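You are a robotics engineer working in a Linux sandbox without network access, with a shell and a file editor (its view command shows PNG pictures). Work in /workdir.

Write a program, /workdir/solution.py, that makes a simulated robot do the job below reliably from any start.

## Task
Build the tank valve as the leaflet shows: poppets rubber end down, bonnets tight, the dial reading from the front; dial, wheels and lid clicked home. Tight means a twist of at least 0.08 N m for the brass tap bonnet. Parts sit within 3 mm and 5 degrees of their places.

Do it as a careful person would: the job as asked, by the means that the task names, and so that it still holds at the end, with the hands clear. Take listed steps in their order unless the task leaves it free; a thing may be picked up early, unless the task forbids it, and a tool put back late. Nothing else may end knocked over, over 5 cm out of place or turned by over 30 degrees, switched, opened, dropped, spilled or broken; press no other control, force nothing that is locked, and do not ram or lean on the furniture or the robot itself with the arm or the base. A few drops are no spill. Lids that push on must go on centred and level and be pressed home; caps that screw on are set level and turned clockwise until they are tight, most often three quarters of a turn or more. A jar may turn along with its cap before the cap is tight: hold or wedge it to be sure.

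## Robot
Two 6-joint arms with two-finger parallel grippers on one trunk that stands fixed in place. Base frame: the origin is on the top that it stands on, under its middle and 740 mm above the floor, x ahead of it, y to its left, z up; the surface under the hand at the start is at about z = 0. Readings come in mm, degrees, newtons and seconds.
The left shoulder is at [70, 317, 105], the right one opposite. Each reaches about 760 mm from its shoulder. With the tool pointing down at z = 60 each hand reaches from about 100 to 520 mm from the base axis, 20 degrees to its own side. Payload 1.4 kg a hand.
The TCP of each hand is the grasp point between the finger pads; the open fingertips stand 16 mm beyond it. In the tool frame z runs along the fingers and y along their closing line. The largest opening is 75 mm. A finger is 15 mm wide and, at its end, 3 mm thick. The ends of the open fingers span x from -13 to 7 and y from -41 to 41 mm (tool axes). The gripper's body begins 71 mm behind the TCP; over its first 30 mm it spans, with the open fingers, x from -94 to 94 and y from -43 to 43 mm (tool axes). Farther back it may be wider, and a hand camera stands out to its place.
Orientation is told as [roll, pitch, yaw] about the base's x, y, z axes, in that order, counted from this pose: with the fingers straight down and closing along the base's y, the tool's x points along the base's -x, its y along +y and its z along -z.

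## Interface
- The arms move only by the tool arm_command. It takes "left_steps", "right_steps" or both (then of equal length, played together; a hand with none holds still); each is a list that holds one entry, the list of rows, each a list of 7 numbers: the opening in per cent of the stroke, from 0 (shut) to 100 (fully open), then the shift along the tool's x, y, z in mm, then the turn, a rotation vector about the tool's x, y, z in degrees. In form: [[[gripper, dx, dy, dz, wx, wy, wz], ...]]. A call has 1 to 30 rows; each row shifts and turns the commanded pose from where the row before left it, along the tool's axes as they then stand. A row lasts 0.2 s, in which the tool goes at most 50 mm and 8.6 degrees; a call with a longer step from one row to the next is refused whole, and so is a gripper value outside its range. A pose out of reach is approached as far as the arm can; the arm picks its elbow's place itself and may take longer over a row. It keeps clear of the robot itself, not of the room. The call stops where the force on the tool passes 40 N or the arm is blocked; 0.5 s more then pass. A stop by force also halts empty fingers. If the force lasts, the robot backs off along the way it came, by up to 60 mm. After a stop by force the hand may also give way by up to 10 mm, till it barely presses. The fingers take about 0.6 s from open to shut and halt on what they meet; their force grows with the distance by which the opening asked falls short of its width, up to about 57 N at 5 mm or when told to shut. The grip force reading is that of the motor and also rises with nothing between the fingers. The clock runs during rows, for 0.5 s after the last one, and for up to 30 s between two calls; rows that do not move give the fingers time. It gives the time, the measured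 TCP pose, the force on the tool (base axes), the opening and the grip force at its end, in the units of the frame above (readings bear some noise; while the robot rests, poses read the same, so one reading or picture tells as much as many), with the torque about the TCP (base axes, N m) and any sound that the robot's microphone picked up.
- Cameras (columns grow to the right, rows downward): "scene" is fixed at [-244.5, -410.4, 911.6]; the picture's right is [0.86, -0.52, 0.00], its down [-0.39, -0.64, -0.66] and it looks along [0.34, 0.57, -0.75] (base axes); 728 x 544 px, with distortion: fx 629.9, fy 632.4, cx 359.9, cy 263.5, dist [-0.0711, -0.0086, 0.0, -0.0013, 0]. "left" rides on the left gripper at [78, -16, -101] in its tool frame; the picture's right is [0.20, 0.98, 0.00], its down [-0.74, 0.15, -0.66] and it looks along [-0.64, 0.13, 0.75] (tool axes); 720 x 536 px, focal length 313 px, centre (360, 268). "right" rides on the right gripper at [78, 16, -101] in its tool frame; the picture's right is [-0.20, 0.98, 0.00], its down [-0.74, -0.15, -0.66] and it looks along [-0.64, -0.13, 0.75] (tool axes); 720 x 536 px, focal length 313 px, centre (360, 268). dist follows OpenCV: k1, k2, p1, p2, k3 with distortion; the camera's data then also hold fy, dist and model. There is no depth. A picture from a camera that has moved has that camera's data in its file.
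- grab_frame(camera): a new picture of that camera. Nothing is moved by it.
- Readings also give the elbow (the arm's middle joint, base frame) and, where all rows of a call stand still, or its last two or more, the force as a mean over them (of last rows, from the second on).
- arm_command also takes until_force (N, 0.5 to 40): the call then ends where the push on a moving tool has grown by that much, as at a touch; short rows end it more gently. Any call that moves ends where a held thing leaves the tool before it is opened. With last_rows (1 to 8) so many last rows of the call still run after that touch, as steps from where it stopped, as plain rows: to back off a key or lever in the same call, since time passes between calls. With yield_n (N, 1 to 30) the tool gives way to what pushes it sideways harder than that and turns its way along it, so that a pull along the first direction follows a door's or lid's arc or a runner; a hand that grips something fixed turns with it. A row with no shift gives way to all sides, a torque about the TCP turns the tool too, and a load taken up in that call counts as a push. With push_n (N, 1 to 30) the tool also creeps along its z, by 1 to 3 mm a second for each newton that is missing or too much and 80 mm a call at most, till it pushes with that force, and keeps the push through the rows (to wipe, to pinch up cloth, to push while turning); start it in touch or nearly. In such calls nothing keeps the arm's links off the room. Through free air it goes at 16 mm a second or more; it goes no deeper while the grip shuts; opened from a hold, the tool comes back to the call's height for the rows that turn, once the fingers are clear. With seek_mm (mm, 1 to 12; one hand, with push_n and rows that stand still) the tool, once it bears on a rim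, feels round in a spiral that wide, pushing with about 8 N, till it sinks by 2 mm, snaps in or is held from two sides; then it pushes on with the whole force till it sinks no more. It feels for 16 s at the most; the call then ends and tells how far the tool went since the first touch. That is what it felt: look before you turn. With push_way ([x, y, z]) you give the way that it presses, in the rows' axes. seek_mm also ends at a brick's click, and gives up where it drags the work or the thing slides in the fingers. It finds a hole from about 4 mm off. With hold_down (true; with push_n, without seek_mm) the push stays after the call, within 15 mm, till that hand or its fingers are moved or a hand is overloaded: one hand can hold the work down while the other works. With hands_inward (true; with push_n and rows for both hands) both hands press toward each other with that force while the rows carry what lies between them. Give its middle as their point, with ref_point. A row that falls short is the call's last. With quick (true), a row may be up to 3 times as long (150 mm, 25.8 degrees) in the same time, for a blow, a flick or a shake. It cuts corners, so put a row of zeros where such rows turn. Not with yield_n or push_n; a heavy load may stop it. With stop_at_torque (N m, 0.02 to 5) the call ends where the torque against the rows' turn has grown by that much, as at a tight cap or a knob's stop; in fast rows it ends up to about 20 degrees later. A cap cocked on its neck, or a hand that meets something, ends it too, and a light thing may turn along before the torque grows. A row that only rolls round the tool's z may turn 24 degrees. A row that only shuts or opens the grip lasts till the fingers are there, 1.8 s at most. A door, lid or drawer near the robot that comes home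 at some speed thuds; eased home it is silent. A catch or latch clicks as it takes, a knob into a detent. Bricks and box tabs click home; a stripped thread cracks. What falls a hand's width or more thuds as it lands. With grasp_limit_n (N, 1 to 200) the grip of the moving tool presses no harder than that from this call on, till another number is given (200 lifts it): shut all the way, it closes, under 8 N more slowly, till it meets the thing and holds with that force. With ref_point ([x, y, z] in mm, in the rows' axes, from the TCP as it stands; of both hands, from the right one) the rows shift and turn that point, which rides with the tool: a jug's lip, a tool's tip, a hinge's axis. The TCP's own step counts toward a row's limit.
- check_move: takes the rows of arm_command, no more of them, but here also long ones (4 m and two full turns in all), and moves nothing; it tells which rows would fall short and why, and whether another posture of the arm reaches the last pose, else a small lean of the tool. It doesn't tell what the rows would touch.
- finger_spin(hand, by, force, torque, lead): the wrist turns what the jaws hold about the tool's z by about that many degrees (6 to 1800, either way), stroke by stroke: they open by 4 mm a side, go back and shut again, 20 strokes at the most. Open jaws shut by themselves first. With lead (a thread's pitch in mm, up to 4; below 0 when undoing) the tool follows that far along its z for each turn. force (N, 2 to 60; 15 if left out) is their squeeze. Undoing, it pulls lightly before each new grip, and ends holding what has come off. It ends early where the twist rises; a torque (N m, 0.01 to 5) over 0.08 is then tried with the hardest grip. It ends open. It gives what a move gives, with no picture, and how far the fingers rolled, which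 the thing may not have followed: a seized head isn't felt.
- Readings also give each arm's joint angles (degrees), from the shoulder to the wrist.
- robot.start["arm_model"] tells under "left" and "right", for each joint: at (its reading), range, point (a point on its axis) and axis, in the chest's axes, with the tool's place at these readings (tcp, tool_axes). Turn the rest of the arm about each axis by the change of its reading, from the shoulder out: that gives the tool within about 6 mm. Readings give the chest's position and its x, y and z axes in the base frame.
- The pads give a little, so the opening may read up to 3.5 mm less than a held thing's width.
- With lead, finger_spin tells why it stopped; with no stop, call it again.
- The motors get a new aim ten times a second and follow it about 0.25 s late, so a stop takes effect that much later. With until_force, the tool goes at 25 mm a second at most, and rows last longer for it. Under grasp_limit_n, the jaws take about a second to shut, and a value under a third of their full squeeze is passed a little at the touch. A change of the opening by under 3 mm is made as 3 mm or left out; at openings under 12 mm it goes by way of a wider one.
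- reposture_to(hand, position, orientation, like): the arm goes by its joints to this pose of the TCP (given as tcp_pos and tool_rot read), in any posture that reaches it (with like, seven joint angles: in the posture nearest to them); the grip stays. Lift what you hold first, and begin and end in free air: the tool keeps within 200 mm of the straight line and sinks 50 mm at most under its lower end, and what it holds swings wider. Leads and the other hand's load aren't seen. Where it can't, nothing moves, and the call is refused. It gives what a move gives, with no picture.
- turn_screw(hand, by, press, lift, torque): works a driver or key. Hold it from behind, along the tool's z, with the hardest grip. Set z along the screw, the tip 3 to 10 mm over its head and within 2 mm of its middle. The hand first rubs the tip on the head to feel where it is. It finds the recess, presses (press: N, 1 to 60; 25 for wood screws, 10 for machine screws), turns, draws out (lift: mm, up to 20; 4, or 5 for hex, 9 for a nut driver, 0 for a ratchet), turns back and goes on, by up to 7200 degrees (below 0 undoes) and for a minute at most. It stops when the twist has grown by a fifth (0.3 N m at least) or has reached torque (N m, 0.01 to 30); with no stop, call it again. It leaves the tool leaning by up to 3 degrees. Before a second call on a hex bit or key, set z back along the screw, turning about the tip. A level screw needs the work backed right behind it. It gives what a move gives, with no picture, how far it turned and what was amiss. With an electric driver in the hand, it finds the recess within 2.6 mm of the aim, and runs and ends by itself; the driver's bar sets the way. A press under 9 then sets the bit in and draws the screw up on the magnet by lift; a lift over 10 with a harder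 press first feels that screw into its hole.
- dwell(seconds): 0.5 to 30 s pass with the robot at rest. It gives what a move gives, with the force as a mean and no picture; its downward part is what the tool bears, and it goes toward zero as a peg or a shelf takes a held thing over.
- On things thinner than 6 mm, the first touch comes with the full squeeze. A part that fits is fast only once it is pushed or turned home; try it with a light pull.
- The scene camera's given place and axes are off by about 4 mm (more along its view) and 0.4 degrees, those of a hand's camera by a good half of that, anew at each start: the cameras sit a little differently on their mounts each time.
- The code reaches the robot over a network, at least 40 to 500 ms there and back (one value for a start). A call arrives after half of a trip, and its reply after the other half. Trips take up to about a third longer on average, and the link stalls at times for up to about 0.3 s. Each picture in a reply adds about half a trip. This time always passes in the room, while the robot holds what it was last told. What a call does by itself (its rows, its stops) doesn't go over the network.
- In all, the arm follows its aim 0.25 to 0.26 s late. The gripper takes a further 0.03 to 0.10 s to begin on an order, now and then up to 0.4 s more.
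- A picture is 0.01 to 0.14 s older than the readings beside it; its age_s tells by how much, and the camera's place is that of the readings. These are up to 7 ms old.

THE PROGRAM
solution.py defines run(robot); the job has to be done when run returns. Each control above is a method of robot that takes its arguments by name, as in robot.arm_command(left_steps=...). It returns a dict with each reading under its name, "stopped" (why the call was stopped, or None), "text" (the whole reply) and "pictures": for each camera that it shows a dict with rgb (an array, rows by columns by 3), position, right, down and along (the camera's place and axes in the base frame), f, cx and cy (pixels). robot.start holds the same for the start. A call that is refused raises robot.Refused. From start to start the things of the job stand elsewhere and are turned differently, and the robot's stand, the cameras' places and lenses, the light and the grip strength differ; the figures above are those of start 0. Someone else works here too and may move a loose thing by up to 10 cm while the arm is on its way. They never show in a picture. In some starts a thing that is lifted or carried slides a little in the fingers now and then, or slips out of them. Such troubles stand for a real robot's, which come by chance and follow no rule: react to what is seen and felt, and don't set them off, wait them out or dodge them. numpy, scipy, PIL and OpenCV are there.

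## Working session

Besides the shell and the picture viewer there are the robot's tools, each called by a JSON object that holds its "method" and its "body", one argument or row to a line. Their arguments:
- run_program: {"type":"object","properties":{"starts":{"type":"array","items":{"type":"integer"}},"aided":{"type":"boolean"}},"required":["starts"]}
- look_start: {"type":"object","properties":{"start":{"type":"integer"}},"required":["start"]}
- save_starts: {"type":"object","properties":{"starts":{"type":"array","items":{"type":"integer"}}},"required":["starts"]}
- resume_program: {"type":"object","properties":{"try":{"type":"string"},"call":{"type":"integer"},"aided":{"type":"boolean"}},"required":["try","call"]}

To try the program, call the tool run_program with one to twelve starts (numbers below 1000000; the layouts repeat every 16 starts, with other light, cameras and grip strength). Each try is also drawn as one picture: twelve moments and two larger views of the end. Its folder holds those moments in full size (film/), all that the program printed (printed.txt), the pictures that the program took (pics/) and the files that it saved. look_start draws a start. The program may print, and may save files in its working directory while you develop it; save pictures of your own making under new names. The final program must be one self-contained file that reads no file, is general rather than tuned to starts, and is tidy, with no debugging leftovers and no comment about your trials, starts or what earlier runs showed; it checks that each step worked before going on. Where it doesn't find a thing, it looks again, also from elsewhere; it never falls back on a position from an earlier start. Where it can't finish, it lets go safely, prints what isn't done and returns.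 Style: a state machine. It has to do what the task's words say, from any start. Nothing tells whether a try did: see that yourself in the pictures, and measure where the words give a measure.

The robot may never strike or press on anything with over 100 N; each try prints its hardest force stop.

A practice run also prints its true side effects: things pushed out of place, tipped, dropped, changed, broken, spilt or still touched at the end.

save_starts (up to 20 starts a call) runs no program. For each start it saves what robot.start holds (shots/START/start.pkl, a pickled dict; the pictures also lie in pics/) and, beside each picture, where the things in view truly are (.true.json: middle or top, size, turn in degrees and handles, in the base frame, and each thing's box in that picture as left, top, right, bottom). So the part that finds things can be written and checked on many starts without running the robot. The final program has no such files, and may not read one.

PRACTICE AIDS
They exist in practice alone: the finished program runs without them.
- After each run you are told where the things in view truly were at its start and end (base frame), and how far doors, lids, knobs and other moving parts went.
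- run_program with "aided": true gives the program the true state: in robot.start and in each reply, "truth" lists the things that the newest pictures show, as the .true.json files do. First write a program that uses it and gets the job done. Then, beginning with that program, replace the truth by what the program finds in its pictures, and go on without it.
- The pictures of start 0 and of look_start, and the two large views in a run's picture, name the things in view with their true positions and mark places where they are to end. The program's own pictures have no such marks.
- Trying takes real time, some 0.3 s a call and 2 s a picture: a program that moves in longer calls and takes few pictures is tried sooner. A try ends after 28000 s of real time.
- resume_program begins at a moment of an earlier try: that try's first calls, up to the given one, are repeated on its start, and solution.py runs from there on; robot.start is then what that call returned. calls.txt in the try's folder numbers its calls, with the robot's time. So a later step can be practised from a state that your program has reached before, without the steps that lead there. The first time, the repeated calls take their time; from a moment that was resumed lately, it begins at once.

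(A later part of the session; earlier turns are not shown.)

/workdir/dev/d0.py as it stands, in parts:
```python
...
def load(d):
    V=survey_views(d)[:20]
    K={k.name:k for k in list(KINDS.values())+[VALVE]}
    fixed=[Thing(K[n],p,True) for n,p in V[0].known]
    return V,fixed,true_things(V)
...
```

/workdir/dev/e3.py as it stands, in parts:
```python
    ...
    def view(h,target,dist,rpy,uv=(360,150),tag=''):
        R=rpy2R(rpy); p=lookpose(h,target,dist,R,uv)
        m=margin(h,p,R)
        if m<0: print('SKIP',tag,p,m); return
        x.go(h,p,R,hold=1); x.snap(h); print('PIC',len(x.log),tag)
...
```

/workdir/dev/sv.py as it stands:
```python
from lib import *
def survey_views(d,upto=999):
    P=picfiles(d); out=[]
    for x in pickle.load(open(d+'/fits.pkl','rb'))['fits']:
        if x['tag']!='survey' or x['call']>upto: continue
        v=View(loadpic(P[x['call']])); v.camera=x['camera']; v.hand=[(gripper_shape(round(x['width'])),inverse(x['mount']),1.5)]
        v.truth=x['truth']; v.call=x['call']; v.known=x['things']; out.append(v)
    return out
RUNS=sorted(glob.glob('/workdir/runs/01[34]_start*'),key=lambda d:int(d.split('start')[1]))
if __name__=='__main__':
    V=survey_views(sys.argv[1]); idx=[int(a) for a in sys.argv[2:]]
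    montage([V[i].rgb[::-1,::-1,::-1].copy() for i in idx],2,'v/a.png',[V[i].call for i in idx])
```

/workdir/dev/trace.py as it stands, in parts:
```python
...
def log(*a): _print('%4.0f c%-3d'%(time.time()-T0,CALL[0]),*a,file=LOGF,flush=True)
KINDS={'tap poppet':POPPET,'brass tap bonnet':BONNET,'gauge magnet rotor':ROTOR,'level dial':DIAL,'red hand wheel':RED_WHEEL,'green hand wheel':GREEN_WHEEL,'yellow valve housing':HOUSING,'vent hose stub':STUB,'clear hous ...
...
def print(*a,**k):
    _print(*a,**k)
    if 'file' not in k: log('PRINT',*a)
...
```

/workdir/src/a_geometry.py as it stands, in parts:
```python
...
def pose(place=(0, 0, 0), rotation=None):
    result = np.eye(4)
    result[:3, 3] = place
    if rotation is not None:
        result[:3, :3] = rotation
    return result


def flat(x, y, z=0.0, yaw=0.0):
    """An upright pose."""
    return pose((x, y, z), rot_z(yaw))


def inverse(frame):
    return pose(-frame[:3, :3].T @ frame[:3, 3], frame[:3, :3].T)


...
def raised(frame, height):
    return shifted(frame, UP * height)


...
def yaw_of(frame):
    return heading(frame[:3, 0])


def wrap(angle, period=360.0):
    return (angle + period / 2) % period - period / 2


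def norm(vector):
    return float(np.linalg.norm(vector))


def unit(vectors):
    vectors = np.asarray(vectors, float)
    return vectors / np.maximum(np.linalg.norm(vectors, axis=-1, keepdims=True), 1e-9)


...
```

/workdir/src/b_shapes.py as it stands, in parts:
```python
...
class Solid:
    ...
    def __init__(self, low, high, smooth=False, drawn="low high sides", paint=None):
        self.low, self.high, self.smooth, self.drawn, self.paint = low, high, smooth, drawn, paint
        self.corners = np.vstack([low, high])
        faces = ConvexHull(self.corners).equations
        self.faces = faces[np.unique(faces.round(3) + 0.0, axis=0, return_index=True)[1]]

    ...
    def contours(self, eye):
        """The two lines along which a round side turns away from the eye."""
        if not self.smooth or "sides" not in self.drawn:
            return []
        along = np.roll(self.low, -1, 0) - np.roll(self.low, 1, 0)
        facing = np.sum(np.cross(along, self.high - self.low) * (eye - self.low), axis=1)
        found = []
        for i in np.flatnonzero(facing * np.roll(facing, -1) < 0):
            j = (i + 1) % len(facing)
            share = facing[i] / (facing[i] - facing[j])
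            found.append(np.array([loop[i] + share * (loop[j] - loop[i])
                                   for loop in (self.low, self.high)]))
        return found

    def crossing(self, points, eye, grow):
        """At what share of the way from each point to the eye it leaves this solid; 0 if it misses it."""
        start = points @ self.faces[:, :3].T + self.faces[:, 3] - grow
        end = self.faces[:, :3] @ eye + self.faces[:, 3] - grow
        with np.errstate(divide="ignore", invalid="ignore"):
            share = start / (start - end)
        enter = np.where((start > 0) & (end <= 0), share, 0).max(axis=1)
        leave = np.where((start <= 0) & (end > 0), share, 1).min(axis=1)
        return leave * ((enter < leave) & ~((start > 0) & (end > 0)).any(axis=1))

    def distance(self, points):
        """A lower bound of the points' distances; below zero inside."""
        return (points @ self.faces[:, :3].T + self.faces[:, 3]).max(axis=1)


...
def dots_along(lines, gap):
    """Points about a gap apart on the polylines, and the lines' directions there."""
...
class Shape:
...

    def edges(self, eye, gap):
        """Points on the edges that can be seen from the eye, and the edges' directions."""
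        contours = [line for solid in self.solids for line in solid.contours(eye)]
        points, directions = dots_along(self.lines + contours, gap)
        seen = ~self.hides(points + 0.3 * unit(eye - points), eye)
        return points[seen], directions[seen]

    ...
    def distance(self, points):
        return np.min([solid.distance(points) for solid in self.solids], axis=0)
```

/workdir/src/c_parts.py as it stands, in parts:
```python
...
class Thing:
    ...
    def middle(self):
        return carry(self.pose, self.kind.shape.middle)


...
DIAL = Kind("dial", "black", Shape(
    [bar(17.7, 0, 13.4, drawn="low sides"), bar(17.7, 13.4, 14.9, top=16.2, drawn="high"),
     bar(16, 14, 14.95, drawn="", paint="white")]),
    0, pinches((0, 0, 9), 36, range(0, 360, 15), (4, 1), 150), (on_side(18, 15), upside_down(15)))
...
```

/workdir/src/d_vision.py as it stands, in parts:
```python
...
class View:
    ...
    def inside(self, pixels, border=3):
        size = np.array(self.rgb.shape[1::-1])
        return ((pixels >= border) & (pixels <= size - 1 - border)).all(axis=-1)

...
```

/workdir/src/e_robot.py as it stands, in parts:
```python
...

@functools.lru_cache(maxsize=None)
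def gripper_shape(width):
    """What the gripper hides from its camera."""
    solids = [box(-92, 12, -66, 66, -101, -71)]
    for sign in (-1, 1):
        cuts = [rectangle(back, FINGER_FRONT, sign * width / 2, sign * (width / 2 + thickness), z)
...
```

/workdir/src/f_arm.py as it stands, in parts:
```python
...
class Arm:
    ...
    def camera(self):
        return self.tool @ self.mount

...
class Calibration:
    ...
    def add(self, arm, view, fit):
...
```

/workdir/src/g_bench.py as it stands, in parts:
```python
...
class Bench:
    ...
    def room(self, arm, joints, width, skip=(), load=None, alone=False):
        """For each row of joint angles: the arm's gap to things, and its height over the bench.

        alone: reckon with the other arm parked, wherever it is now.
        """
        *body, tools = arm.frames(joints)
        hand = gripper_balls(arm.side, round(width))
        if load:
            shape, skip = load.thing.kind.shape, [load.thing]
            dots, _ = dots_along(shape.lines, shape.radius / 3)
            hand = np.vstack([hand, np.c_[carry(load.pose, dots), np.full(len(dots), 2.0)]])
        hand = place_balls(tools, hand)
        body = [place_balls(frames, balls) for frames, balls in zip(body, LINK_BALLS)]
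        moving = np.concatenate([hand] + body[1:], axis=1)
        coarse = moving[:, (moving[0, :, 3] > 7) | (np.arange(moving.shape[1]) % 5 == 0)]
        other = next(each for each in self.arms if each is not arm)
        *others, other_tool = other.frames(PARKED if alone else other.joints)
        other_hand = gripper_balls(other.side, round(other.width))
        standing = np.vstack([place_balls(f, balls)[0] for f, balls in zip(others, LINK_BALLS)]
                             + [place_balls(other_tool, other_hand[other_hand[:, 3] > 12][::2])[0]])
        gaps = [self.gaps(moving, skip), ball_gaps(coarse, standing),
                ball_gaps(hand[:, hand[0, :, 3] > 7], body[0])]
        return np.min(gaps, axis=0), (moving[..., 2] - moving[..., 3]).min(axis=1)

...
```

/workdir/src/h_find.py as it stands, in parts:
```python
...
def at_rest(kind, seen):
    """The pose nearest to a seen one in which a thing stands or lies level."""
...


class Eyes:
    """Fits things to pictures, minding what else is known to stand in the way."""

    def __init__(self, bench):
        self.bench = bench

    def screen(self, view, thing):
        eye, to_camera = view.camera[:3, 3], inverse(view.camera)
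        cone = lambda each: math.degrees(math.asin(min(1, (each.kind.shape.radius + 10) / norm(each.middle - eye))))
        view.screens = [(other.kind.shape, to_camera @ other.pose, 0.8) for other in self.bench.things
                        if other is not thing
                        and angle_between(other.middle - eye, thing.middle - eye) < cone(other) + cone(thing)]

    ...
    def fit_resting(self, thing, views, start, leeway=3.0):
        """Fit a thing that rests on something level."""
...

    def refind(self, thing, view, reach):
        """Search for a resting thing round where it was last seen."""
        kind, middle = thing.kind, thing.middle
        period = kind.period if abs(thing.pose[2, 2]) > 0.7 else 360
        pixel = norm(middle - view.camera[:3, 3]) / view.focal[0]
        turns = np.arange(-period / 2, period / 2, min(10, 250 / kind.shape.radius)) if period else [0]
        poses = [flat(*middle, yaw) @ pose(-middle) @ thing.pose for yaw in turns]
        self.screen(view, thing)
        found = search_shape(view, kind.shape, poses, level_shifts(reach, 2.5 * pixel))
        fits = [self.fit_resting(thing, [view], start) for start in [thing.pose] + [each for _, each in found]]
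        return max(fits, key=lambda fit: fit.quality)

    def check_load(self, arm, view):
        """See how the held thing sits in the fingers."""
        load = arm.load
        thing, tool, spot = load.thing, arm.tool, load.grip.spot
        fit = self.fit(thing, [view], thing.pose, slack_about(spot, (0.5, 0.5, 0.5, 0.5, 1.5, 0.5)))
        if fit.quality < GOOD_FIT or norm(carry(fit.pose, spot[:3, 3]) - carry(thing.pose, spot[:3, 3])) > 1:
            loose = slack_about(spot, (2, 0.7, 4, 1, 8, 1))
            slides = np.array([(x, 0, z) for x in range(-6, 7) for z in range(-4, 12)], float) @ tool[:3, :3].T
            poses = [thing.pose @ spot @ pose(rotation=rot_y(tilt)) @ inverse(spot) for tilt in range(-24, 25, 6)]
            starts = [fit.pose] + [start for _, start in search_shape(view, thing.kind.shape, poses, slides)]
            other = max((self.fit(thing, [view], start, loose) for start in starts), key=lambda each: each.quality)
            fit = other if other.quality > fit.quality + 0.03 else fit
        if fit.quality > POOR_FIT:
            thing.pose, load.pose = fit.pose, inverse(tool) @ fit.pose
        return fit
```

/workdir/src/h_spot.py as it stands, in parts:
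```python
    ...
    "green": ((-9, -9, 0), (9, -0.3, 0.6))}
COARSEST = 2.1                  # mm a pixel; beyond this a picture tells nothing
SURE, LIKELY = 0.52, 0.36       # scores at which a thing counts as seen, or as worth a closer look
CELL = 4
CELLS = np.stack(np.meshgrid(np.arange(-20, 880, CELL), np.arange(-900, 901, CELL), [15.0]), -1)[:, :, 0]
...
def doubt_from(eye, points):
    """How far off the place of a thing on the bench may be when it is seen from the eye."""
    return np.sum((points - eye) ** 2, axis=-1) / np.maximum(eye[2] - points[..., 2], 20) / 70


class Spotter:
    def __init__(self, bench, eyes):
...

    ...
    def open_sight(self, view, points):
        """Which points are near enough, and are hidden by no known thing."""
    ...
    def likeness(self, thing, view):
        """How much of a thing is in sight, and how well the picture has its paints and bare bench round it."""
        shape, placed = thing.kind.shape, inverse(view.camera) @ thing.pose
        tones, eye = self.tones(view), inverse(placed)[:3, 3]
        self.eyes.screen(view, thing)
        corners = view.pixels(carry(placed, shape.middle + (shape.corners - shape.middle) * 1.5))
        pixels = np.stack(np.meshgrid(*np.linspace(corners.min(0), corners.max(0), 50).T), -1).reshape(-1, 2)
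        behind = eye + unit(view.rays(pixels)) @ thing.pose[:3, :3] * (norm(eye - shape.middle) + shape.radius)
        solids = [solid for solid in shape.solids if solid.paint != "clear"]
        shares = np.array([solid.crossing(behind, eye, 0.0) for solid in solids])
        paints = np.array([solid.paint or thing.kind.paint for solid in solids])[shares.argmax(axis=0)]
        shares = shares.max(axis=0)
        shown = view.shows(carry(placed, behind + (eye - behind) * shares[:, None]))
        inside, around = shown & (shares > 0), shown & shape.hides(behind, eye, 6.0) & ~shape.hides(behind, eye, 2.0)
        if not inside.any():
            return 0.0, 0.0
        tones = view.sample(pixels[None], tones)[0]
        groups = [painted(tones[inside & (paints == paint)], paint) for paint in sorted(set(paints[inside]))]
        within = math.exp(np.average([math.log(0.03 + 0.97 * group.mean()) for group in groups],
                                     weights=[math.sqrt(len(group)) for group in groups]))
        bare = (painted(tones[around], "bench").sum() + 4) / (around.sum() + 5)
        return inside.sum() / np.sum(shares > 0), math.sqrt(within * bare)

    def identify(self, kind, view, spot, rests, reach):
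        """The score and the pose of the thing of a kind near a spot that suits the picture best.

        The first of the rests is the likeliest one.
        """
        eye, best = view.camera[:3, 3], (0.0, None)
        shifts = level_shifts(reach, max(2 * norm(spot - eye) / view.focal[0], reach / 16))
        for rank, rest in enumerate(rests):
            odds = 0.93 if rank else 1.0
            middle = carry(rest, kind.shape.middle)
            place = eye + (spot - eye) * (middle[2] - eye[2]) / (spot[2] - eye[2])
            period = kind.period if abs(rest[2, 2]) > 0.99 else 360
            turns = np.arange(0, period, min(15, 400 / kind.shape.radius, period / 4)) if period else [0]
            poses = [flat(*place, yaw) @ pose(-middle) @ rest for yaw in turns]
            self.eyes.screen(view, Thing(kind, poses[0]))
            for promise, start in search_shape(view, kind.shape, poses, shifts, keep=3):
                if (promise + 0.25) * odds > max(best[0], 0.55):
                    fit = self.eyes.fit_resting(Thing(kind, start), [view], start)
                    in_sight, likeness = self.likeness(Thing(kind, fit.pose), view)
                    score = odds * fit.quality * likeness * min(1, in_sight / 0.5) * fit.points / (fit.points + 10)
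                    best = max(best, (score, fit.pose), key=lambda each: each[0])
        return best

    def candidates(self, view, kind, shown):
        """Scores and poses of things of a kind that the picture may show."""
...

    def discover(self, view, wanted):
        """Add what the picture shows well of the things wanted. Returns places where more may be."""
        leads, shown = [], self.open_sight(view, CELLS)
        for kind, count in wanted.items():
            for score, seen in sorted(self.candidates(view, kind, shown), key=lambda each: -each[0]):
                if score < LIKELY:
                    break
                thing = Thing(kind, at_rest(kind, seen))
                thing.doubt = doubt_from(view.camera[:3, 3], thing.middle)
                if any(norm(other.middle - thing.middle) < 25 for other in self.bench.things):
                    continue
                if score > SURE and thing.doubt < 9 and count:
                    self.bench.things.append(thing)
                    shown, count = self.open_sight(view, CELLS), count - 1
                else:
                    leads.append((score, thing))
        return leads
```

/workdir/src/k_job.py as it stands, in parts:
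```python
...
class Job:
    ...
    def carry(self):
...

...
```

```bash
cd /workdir && python3 - <<'E'
p='src/b_shapes.py'; s=open(p).read()
i=s.index("        start = points @ self.faces"); j=s.index("    def distance(self, points):\n        \"\"\"A lower")
s=s[:i]+'''        sides = self.faces[:, :3] @ eye + self.faces[:, 3] - grow
        faces = (self.faces - (0, 0, 0, grow)) / (np.abs(sides[:, None]) + 1e-9)
        heights = faces[:, :3] @ points.T + faces[:, 3:]
        enter, leave = heights[sides <= 0].max(axis=0, initial=0), -heights[sides > 0].max(axis=0, initial=-1e9)
        return np.where(enter < leave, leave / (1 + np.abs(leave)), 0)

'''+s[j:]
s=s.replace("return (points @ self.faces[:, :3].T + self.faces[:, 3]).max(axis=1)","return (self.faces[:, :3] @ points.T + self.faces[:, 3:]).max(axis=0)")
s=s.replace('''        points, directions = dots_along(self.lines + contours, gap)
''','''        gap = 1.1 ** round(math.log(gap, 1.1))
        points, directions = map(np.vstack, zip(self.dots(gap), dots_along(contours, gap)))
''')
s=s.replace('''    def edges(self, eye, gap):''','''    @functools.lru_cache(maxsize=None)
    def dots(self, gap):
        return dots_along(self.lines, gap)

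    def edges(self, eye, gap):''')
s=s.replace('''        along = np.roll(self.low, -1, 0) - np.roll(self.low, 1, 0)
        facing = np.sum(np.cross(along, self.high - self.low) * (eye - self.low), axis=1)
''','''        facing = np.sum(self.outward * (eye - self.low), axis=1)
''')
s=s.replace('''        faces = ConvexHull(self.corners).equations
''','''        self.outward = np.cross(np.roll(low, -1, 0) - np.roll(low, 1, 0), high - low)
        faces = ConvexHull(self.corners).equations
''')
open(p,'w').write(s)
p='src/g_bench.py'; s=open(p).read()
s=s.replace("dots, _ = dots_along(shape.lines, shape.radius / 3)","dots, _ = shape.dots(shape.radius / 3)")
open(p,'w').write(s)
E
time OMP_NUM_THREADS=1 timeout 570 python3 dev/d6.py
```

```text
4_start0 27s missing ['poppet', 'bonnet+', 'lid+'] false leads ['c7:poppet:0.39', 'c18:hose stub:0.46', 'c33:hose stub:0.44']
3_start1 26s missing ['hose stub+', 'poppet+'] false leads ['c0:hose stub:0.46', 'c13:poppet:0.36', 'c34:poppet:0.36', 'c34:poppet:0.36']
3_start2 27s missing ['poppet', 'dial+', 'lid+'] false leads ['c0:hose stub:0.38', 'c35:poppet:0.39', 'c46:poppet:0.47']
4_start3 23s missing ['poppet', 'housing+', 'dial+'] false leads ['c0:hose stub:0.39', 'c0:poppet:0.44', 'c43:poppet:0.36']
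3_start4 32s missing ['poppet+', 'poppet+', 'housing+', 'dial+'] false leads ['c0:hose stub:0.43', 'c0:poppet:0.37', 'c11:hose stub:0.42', 'c19:poppet:0.41', 'c29:hose stub:0.51', 'c50:poppet:0.36']
4_start5 26s missing ['poppet', 'hose stub+'] false leads ['c39:hose stub:0.44', 'c44:hose stub:0.36']
4_start6 22s missing ['poppet', 'lid+'] false leads ['c7:hose stub:0.41', 'c7:poppet:0.39', 'c9:rotor:0.39', 'c9:poppet:0.48', 'c11:rotor:0.39']
4_start7 24s missing ['housing+', 'dial+'] false leads ['c0:hose stub:0.47', 'c0:hose stub:0.45']
3_start8 30s missing ['poppet', 'dial+'] false leads ['c15:poppet:0.37', 'c22:bonnet:0.37']
4_start9 29s missing ['poppet', 'bonnet+'] false leads ['c0:hose stub:0.46']
_start10 36s missing ['poppet', 'poppet', 'housing+', 'hose stub+', 'hose stub+', 'dial+'] false leads ['c0:poppet:0.47', 'c7:rotor:0.36', 'c7:poppet:0.37', 'c9:hose stub:0.42', 'c9:rotor:0.37', 'c23:poppet:0.43', 'c27:poppet:0.37']
   c16 BAD hose stub err 22 tilt 0 yaw 180 doubt 8.4 at [ 633.1  -110.81   18.85]
_start11 28s missing ['rotor+', 'hose stub+', 'poppet'] false leads ['c0:poppet:0.51', 'c27:poppet:0.38', 'c33:hose stub:0.43', 'c40:poppet:0.44']
_start12 22s missing ['poppet+', 'poppet', 'green wheel+'] false leads ['c19:hose stub:0.36', 'c28:poppet:0.44']
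_start13 27s missing ['poppet+'] false leads ['c22:bonnet:0.41', 'c26:hose stub:0.39', 'c32:poppet:0.45', 'c46:hose stub:0.37']
_start14 23s missing ['poppet', 'poppet+', 'housing+', 'hose stub+', 'lid+'] false leads ['c40:hose stub:0.37']
   c7 BAD hose stub err 15 tilt 0 yaw -147 doubt 8.6 at [ 263.76 -328.43   18.85]
_start15 28s missing ['poppet', 'housing+', 'dial+'] false leads ['c15:poppet:0.37', 'c17:poppet:0.39', 'c17:poppet:0.37', 'c19:hose stub:0.51']
   c24 BAD poppet err 68 tilt 0 yaw 0 doubt 8.0 at [154.62  -4.84  14.07]
real	3m44.900s
user	6m48.393s
sys	0m2.666s
```

```bash
cd /workdir && cat > dev/d8.py <<'E'
from d0 import *
O=pickle.load(open('dev/hyp.pkl','rb')); cams={}
rows=[]
for d in RUNS:
    F=[x for x in pickle.load(open(d+'/fits.pkl','rb'))['fits'] if x['tag']=='survey']
    for i,x in enumerate(F): cams[d,x['call']]=(x['camera'],i)
for o in O:
    if o['near']==o['k'] and o['sc']>.65 and o['ang']<20:
        c,i=cams[o['d'],o['call']]; K={k.name:k for k in KINDS.values()}[o['k']]; m=carry(o['true'],K.shape.middle); e=carry(o['pose'],K.shape.middle)-m
        u=unit((m-c[:3,3])*(1,1,0)); loc=carry(inverse(c),m)
        rows.append((i>=14,doubt_from(c[:3,3],m),norm(e[:2]),e@u,np.hypot(*loc[:2])/loc[2],i,o['d'][-2:],o['call']))
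for sv in (0,1):
    for lo,hi in ((0,5),(5,7),(7,9),(9,12),(12,16),(16,40)):
        r=np.array([x[2:4] for x in rows if x[0]==sv and lo<=x[1]<hi])
        if len(r): print(sv,lo,hi,len(r),np.percentile(r[:,0],[50,90,100]),'radial mean',r[:,1].mean().round(1))
print([ (x[6],x[7],round(x[1]),round(x[3]),round(x[4],1)) for x in rows if x[2]>x[1]*1.0])
E
python3 dev/d8.py
```

```text
0 0 5 41 [1.07 1.98 3.26] radial mean -0.3
0 5 7 28 [1.47 2.89 3.38] radial mean -0.0
0 7 9 30 [1.45 2.08 3.42] radial mean 0.0
0 9 12 47 [ 1.47  3.73 20.72] radial mean 0.4
0 12 16 60 [ 2.37  3.82 11.24] radial mean 0.3
0 16 40 97 [ 2.65  7.31 20.61] radial mean -0.1
1 0 5 11 [1.19 3.13 4.71] radial mean -0.1
1 5 7 16 [2.02 3.42 4.22] radial mean 0.2
1 7 9 11 [2.47 4.03 4.91] radial mean -0.3
1 9 12 13 [2.53 4.6  5.16] radial mean 0.8
1 12 16 9 [3.48 5.48 6.08] radial mean -1.8
1 16 40 5 [ 4.55  9.38 12.29] radial mean -1.6
[('t5', 44, 4, 3, np.float64(0.6)), ('t9', 11, 17, 20, np.float64(0.6)), ('14', 11, 11, 21, np.float64(0.3))]
```

```bash
cd /workdir && grep -h -B3 -A3 " fin " runs/013_start*/log.txt | grep -v "lag mm" | cut -c1-260 | head -90
```

```text
 136 c110       base off [-0.3 -0.   0.4  0.1  0.   0.1]
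 137 c111       arm r 6 {'until_force': 12} t226 tcp [328.7, -271.5, 102.7] F [-0.1, 0.1, 0.5] w 34.6
 165 c112       fin r 0 {'hand': 'right', 'by': 1800, 'force': 20, 'torque': 0.2, 'lead': 1.2} t290 tcp [330.1, -274.2, 105.3] F [0.0, 0.7, 0.2] w 34.4 fingers rolled: 1010.0 strokes: 7
 166 c113       arm r 4  t291 tcp [328.1, -274.4, 129.4] F [-0.4, -0.3, -0.6] w 34.4
 166 c113 CHECK
--
 169 c116       base off [-0.7  0.2  0.3  0.  -0.   0.1]
 170 c117       arm r 6 {'until_force': 12} t299 tcp [328.3, -271.5, 99.8] F [-0.8, 0.4, -0.2] w 34.4
 191 c118       fin r 0 {'hand': 'right', 'by': 1800, 'force': 20, 'torque': 0.2, 'lead': 1.2} t336 tcp [329.3, -273.3, 98.8] F [0.5, 0.1, 0.3] w 34.0 fingers rolled: 426.0 strokes: 5 stopped: the twist at the wrist rose to the torque asked for
 192 c119       arm r 4  t338 tcp [328.9, -273.9, 122.9] F [0.4, 0.6, 0.5] w 34.0
 192 c119 CHECK
--
 215 c138       base off [-1.1 -0.4  0.5  0.1  0.   0.1]
 216 c139       arm r 6 {'until_force': 12} t374 tcp [328.8, -327.2, 102.4] F [0.4, 0.9, 0.8] w 34.4
 249 c140       fin r 0 {'hand': 'right', 'by': 1800, 'force': 20, 'torque': 0.2, 'lead': 1.2} t437 tcp [329.5, -328.1, 103.7] F [0.6, -0.8, -0.7] w 34.4 fingers rolled: 1020.0 strokes: 7
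 250 c141       arm r 4  t438 tcp [328.2, -328.0, 128.3] F [-1.0, -0.3, -0.4] w 34.4
 250 c141 CHECK
--
 254 c144       base off [-0.8  0.4  0.7  0.1  0.   0.2]
 254 c145       arm r 6 {'until_force': 12} t446 tcp [329.6, -326.1, 100.2] F [-0.1, -0.4, 0.4] w 34.4
 276 c146       fin r 0 {'hand': 'right', 'by': 1800, 'force': 20, 'torque': 0.2, 'lead': 1.2} t483 tcp [329.9, -328.1, 99.2] F [-0.3, 0.7, 0.7] w 34.7 fingers rolled: 401.0 strokes: 5 stopped: the twist at the wrist rose to the torque asked for
 276 c147       arm r 4  t484 tcp [329.8, -327.4, 123.6] F [0.5, -0.1, 0.6] w 34.7
 276 c147 CHECK
--
 126 c110       base off [ 0.2  0.5 -0.4  0.3  0.1  0.1]
 127 c111       arm r 6 {'until_force': 12} t200 tcp [331.0, -78.8, 102.5] F [0.7, 0.5, 1.1] w 34.4
 158 c112       fin r 0 {'hand': 'right', 'by': 1800, 'force': 20, 'torque': 0.2, 'lead': 1.2} t263 tcp [334.4, -80.0, 95.0] F [1.5, 1.8, -1.0] w 34.7 fingers rolled: 900.0 strokes: 6
 158 c113       arm r 4  t265 tcp [335.1, -79.6, 120.6] F [-0.5, 0.1, -0.9] w 34.7
 158 c113 CHECK
--
 162 c118       arm r 1  t269 tcp [330.3, -78.2, 100.7] F [-1.4, -1.3, -1.5] w 34.7
 193 c119       fin r 0 {'hand': 'right', 'by': 1800, 'force': 20, 'torque': 0.2, 'lead': 1.2} t331 tcp [336.4, -77.9, 94.2] F [0.0, 0.6, -0.2] w 34.2 fingers rolled: 503.0 strokes: 5 stopped: the twist at the wrist rose to the torque asked for
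 194 c120       arm r 4  t333 tcp [336.9, -78.1, 118.3] F [-0.5, -0.4, -1.3] w 34.2
 194 c120 CHECK
--
 213 c141       base off [ 0.7 -0.6 -0.5  0.3  0.1 -0.1]
 214 c142       arm r 6 {'until_force': 12} t360 tcp [332.5, -133.9, 104.7] F [-0.4, 0.4, 0.1] w 34.4
 248 c143       fin r 0 {'hand': 'right', 'by': 1800, 'force': 20, 'torque': 0.2, 'lead': 1.2} t425 tcp [332.9, -134.3, 94.6] F [0.0, -0.4, -0.2] w 34.7 fingers rolled: 970.0 strokes: 6
 249 c144       arm r 4  t427 tcp [334.3, -134.1, 119.6] F [0.1, 0.8, -0.6] w 34.7
 249 c144 CHECK
--
 253 c147       base off [-0.5  0.3 -0.2  0.2  0.1  0.1]
 253 c148       arm r 6 {'until_force': 12} t434 tcp [332.6, -133.5, 101.8] F [0.7, -0.3, 0.2] w 34.7
 276 c149       fin r 0 {'hand': 'right', 'by': 1800, 'force': 20, 'torque': 0.2, 'lead': 1.2} t473 tcp [329.6, -133.9, 96.1] F [0.6, 0.0, -1.0] w 35.0 fingers rolled: 427.0 strokes: 5 stopped: the twist at the wrist rose to the torque asked for
 277 c150       arm r 4  t474 tcp [330.0, -133.7, 120.2] F [-0.7, 0.0, -0.5] w 35.0
 277 c150 CHECK
--
 127 c120       base off [-0.5  0.8 -0.5  0.1 -0.   0.2]
 128 c121       arm r 6 {'until_force': 12} t206 tcp [329.3, -71.5, 102.5] F [0.0, 0.3, 1.7] w 34.6
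 160 c122       fin r 0 {'hand': 'right', 'by': 1800, 'force': 20, 'torque': 0.2, 'lead': 1.2} t274 tcp [329.4, -69.1, 102.8] F [0.6, 0.5, 0.6] w 34.6 fingers rolled: 1010.0 strokes: 7
 161 c123       arm r 4  t275 tcp [331.4, -68.3, 127.8] F [-1.9, -0.7, -0.4] w 34.6
 161 c123 CHECK
--
 164 c128       arm r 1  t281 tcp [327.3, -71.5, 99.2] F [2.4, 1.1, 1.1] w 34.6
 189 c129       fin r 0 {'hand': 'right', 'by': 1800, 'force': 20, 'torque': 0.2, 'lead': 1.2} t328 tcp [331.2, -71.1, 101.3] F [-0.5, -0.1, -0.3] w 34.3 fingers rolled: 422.0 strokes: 5 stopped: the twist at the wrist rose to the torque asked for
 190 c130       arm r 4  t330 tcp [331.9, -71.2, 125.6] F [0.5, 0.4, -0.3] w 34.3
 190 c130 CHECK
--
 219 c159       arm r 1  t377 tcp [327.8, -125.5, 104.4] F [0.6, 0.5, -0.1] w 34.3
 254 c160       fin r 0 {'hand': 'right', 'by': 1800, 'force': 20, 'torque': 0.2, 'lead': 1.2} t442 tcp [331.5, -123.4, 110.1] F [-0.2, -0.9, 0.4] w 34.8 fingers rolled: 1000.0 strokes: 7
 255 c161       arm r 4  t443 tcp [332.5, -122.4, 133.8] F [-0.7, -0.5, -0.7] w 34.8
 255 c161 CHECK
--
 259 c166       arm r 1  t451 tcp [329.4, -124.6, 100.4] F [-1.6, -0.2, -0.3] w 34.8
 290 c167       fin r 0 {'hand': 'right', 'by': 1800, 'force': 20, 'torque': 0.2, 'lead': 1.2} t504 tcp [329.3, -126.9, 102.8] F [0.2, -0.4, 0.0] w 34.6 fingers rolled: 484.0 strokes: 7 stopped: the twist at the wrist rose to the torque asked for
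 291 c168       arm r 4  t505 tcp [329.6, -126.5, 128.3] F [-0.8, -0.3, -0.4] w 34.6
 291 c168 CHECK
--
 129 c118       arm l 1  t219 tcp [328.0, 26.4, 108.1] F [-0.7, 0.8, -1.0] w 34.6
 154 c119       fin l 0 {'hand': 'left', 'by': 1800, 'force': 20, 'torque': 0.2, 'lead': 1.2} t278 tcp [327.8, 26.8, 95.4] F [1.1, -1.4, -0.3] w 34.8 fingers rolled: 701.0 strokes: 7 stopped: the twist at the wrist rose to the torque asked for
 155 c120       arm l 4  t279 tcp [328.1, 26.6, 120.9] F [-2.0, 1.3, -0.8] w 34.8
 155 c120 CHECK
```

```bash
cd /workdir && python3 - <<'E'
p='src/h_spot.py'; s=open(p).read()
s=s.replace("np.maximum(eye[2] - points[..., 2], 20) / 70","np.maximum(eye[2] - points[..., 2], 20) / 200")
s=s.replace('''SURE, LIKELY = 0.52, 0.36       # scores at which a thing counts as seen, or as worth a closer look
''','''SURE, LIKELY, GONE = 0.52, 0.38, 0.27   # scores: a thing is there; worth a closer look; not there
MOST_DOUBT = 4.5
''')
s=s.replace("COARSEST = 2.1                  #","COARSEST = 2.1                          #")
i=s.index("    def discover(self")
s=s[:i]+'''    def discover(self, view, kinds):
        """Add the things of these kinds that the picture shows well. Returns those that it only hints at."""
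        leads, shown = [], self.open_sight(view, CELLS)
        for kind in kinds:
            for score, seen in sorted(self.candidates(view, kind, shown), key=lambda each: -each[0]):
                if score < LIKELY:
                    break
                thing = Thing(kind, at_rest(kind, seen))
                thing.doubt = doubt_from(view.camera[:3, 3], thing.middle)
                if self.bench.distances(thing.middle[None])[0] < 1:
                    continue
                if score > SURE and thing.doubt < MOST_DOUBT and self.bench.lacks(kind):
                    self.bench.add(thing)
                    shown = self.open_sight(view, CELLS)
                else:
                    leads.append((score, thing))
        return leads

    def confirm(self, thing, view):
        """Look for a thing round where it was last seen, and take its pose. Returns whether it is there."""
        kind, floor = thing.kind, carry(thing.pose, thing.kind.shape.corners)[:, 2].min()
        rests = [raised(rest, floor * (floor > 5)) for rest in self.rests(kind)]
        score, seen = self.identify(kind, view, thing.middle, rests, 8 + 3 * thing.doubt + 0.3 * kind.shape.radius)
        fit = self.eyes.fit_resting(thing, [view], thing.pose)
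        if self.score(Thing(kind, fit.pose), view, fit) > max(score - 0.02, GONE):
            seen = fit.pose
        elif score < GONE:
            return False
        thing.pose, thing.doubt = nearest_turn(kind, seen, thing.pose), doubt_from(view.camera[:3, 3], thing.middle)
        return True

    def review(self, view, skip=None):
        """Bring the poses of loose things up to date that the picture shows well. Returns those that are gone."""
        gone = []
        for thing in self.bench.things:
            doubt = doubt_from(view.camera[:3, 3], thing.middle)
            if not thing.seated and thing is not skip and doubt < max(0.7 * thing.doubt, 1.5):
                in_sight, likeness = self.likeness(thing, view)
                if in_sight > 0.85 and (doubt < 0.7 * thing.doubt or likeness < 0.6):
                    if self.confirm(thing, view):
                        thing.pose = at_rest(thing.kind, thing.pose)
                    else:
                        gone.append(thing)
        return gone
'''
s=s.replace('''                    in_sight, likeness = self.likeness(Thing(kind, fit.pose), view)
                    score = odds * fit.quality * likeness * min(1, in_sight / 0.5) * fit.points / (fit.points + 10)
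                    best = max(best, (score, fit.pose), key=lambda each: each[0])
''','''                    score = odds * self.score(Thing(kind, fit.pose), view, fit)
                    best = max(best, (score, fit.pose), key=lambda each: each[0])
''')
s=s.replace('''    def identify(self''','''    def score(self, thing, view, fit):
        in_sight, likeness = self.likeness(thing, view)
        return fit.quality * likeness * min(1, in_sight / 0.5) * fit.points / (fit.points + 10)

    def identify(self''')
s=s.replace('''        if not inside.any():
            return 0.0, 0.0
''','''        if not inside.any():
            return 0.0, 0.0
''')
s=s.replace('''        self.eyes.screen(view, thing)
        corners =''','''        if carry(placed, shape.corners)[:, 2].min() < 20:
            return 0.0, 0.0
        self.eyes.screen(view, thing)
        corners =''')
open(p,'w').write(s)

p='src/h_find.py'; s=open(p).read()
s=s.replace('''class Eyes:
''','''def nearest_turn(kind, seen, expected):
    """Of the poses that look like the seen one, that which is turned most like the expected one."""
    if kind is DIAL:
        return seen
    yaw = yaw_of(inverse(seen) @ expected)
    return seen @ flat(0, 0, 0, yaw - wrap(yaw, kind.period) if kind.period else yaw)


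class Eyes:
''')
s=s.replace('''        view.screens = [(other.kind.shape, to_camera @ other.pose, 0.8) for other in self.bench.things
                        if other is not thing
''','''        view.screens = [(other.kind.shape, to_camera @ other.pose, 0.8) for other in self.bench.things
                        if other is not thing and other is not self.subject
''')
s=s.replace('''    def __init__(self, bench):
        self.bench = bench

    def screen''','''    def __init__(self, bench):
        self.bench = bench
        self.subject = None

    def screen''')
i=s.index("    def refind(self"); j=s.index("    def check_load")
s=s[:i]+s[j:]
open(p,'w').write(s)
E
grep -n "subject" src/*.py
```

```text
src/h_find.py:102:        self.subject = None
src/h_find.py:108:                        if other is not thing and other is not self.subject
```

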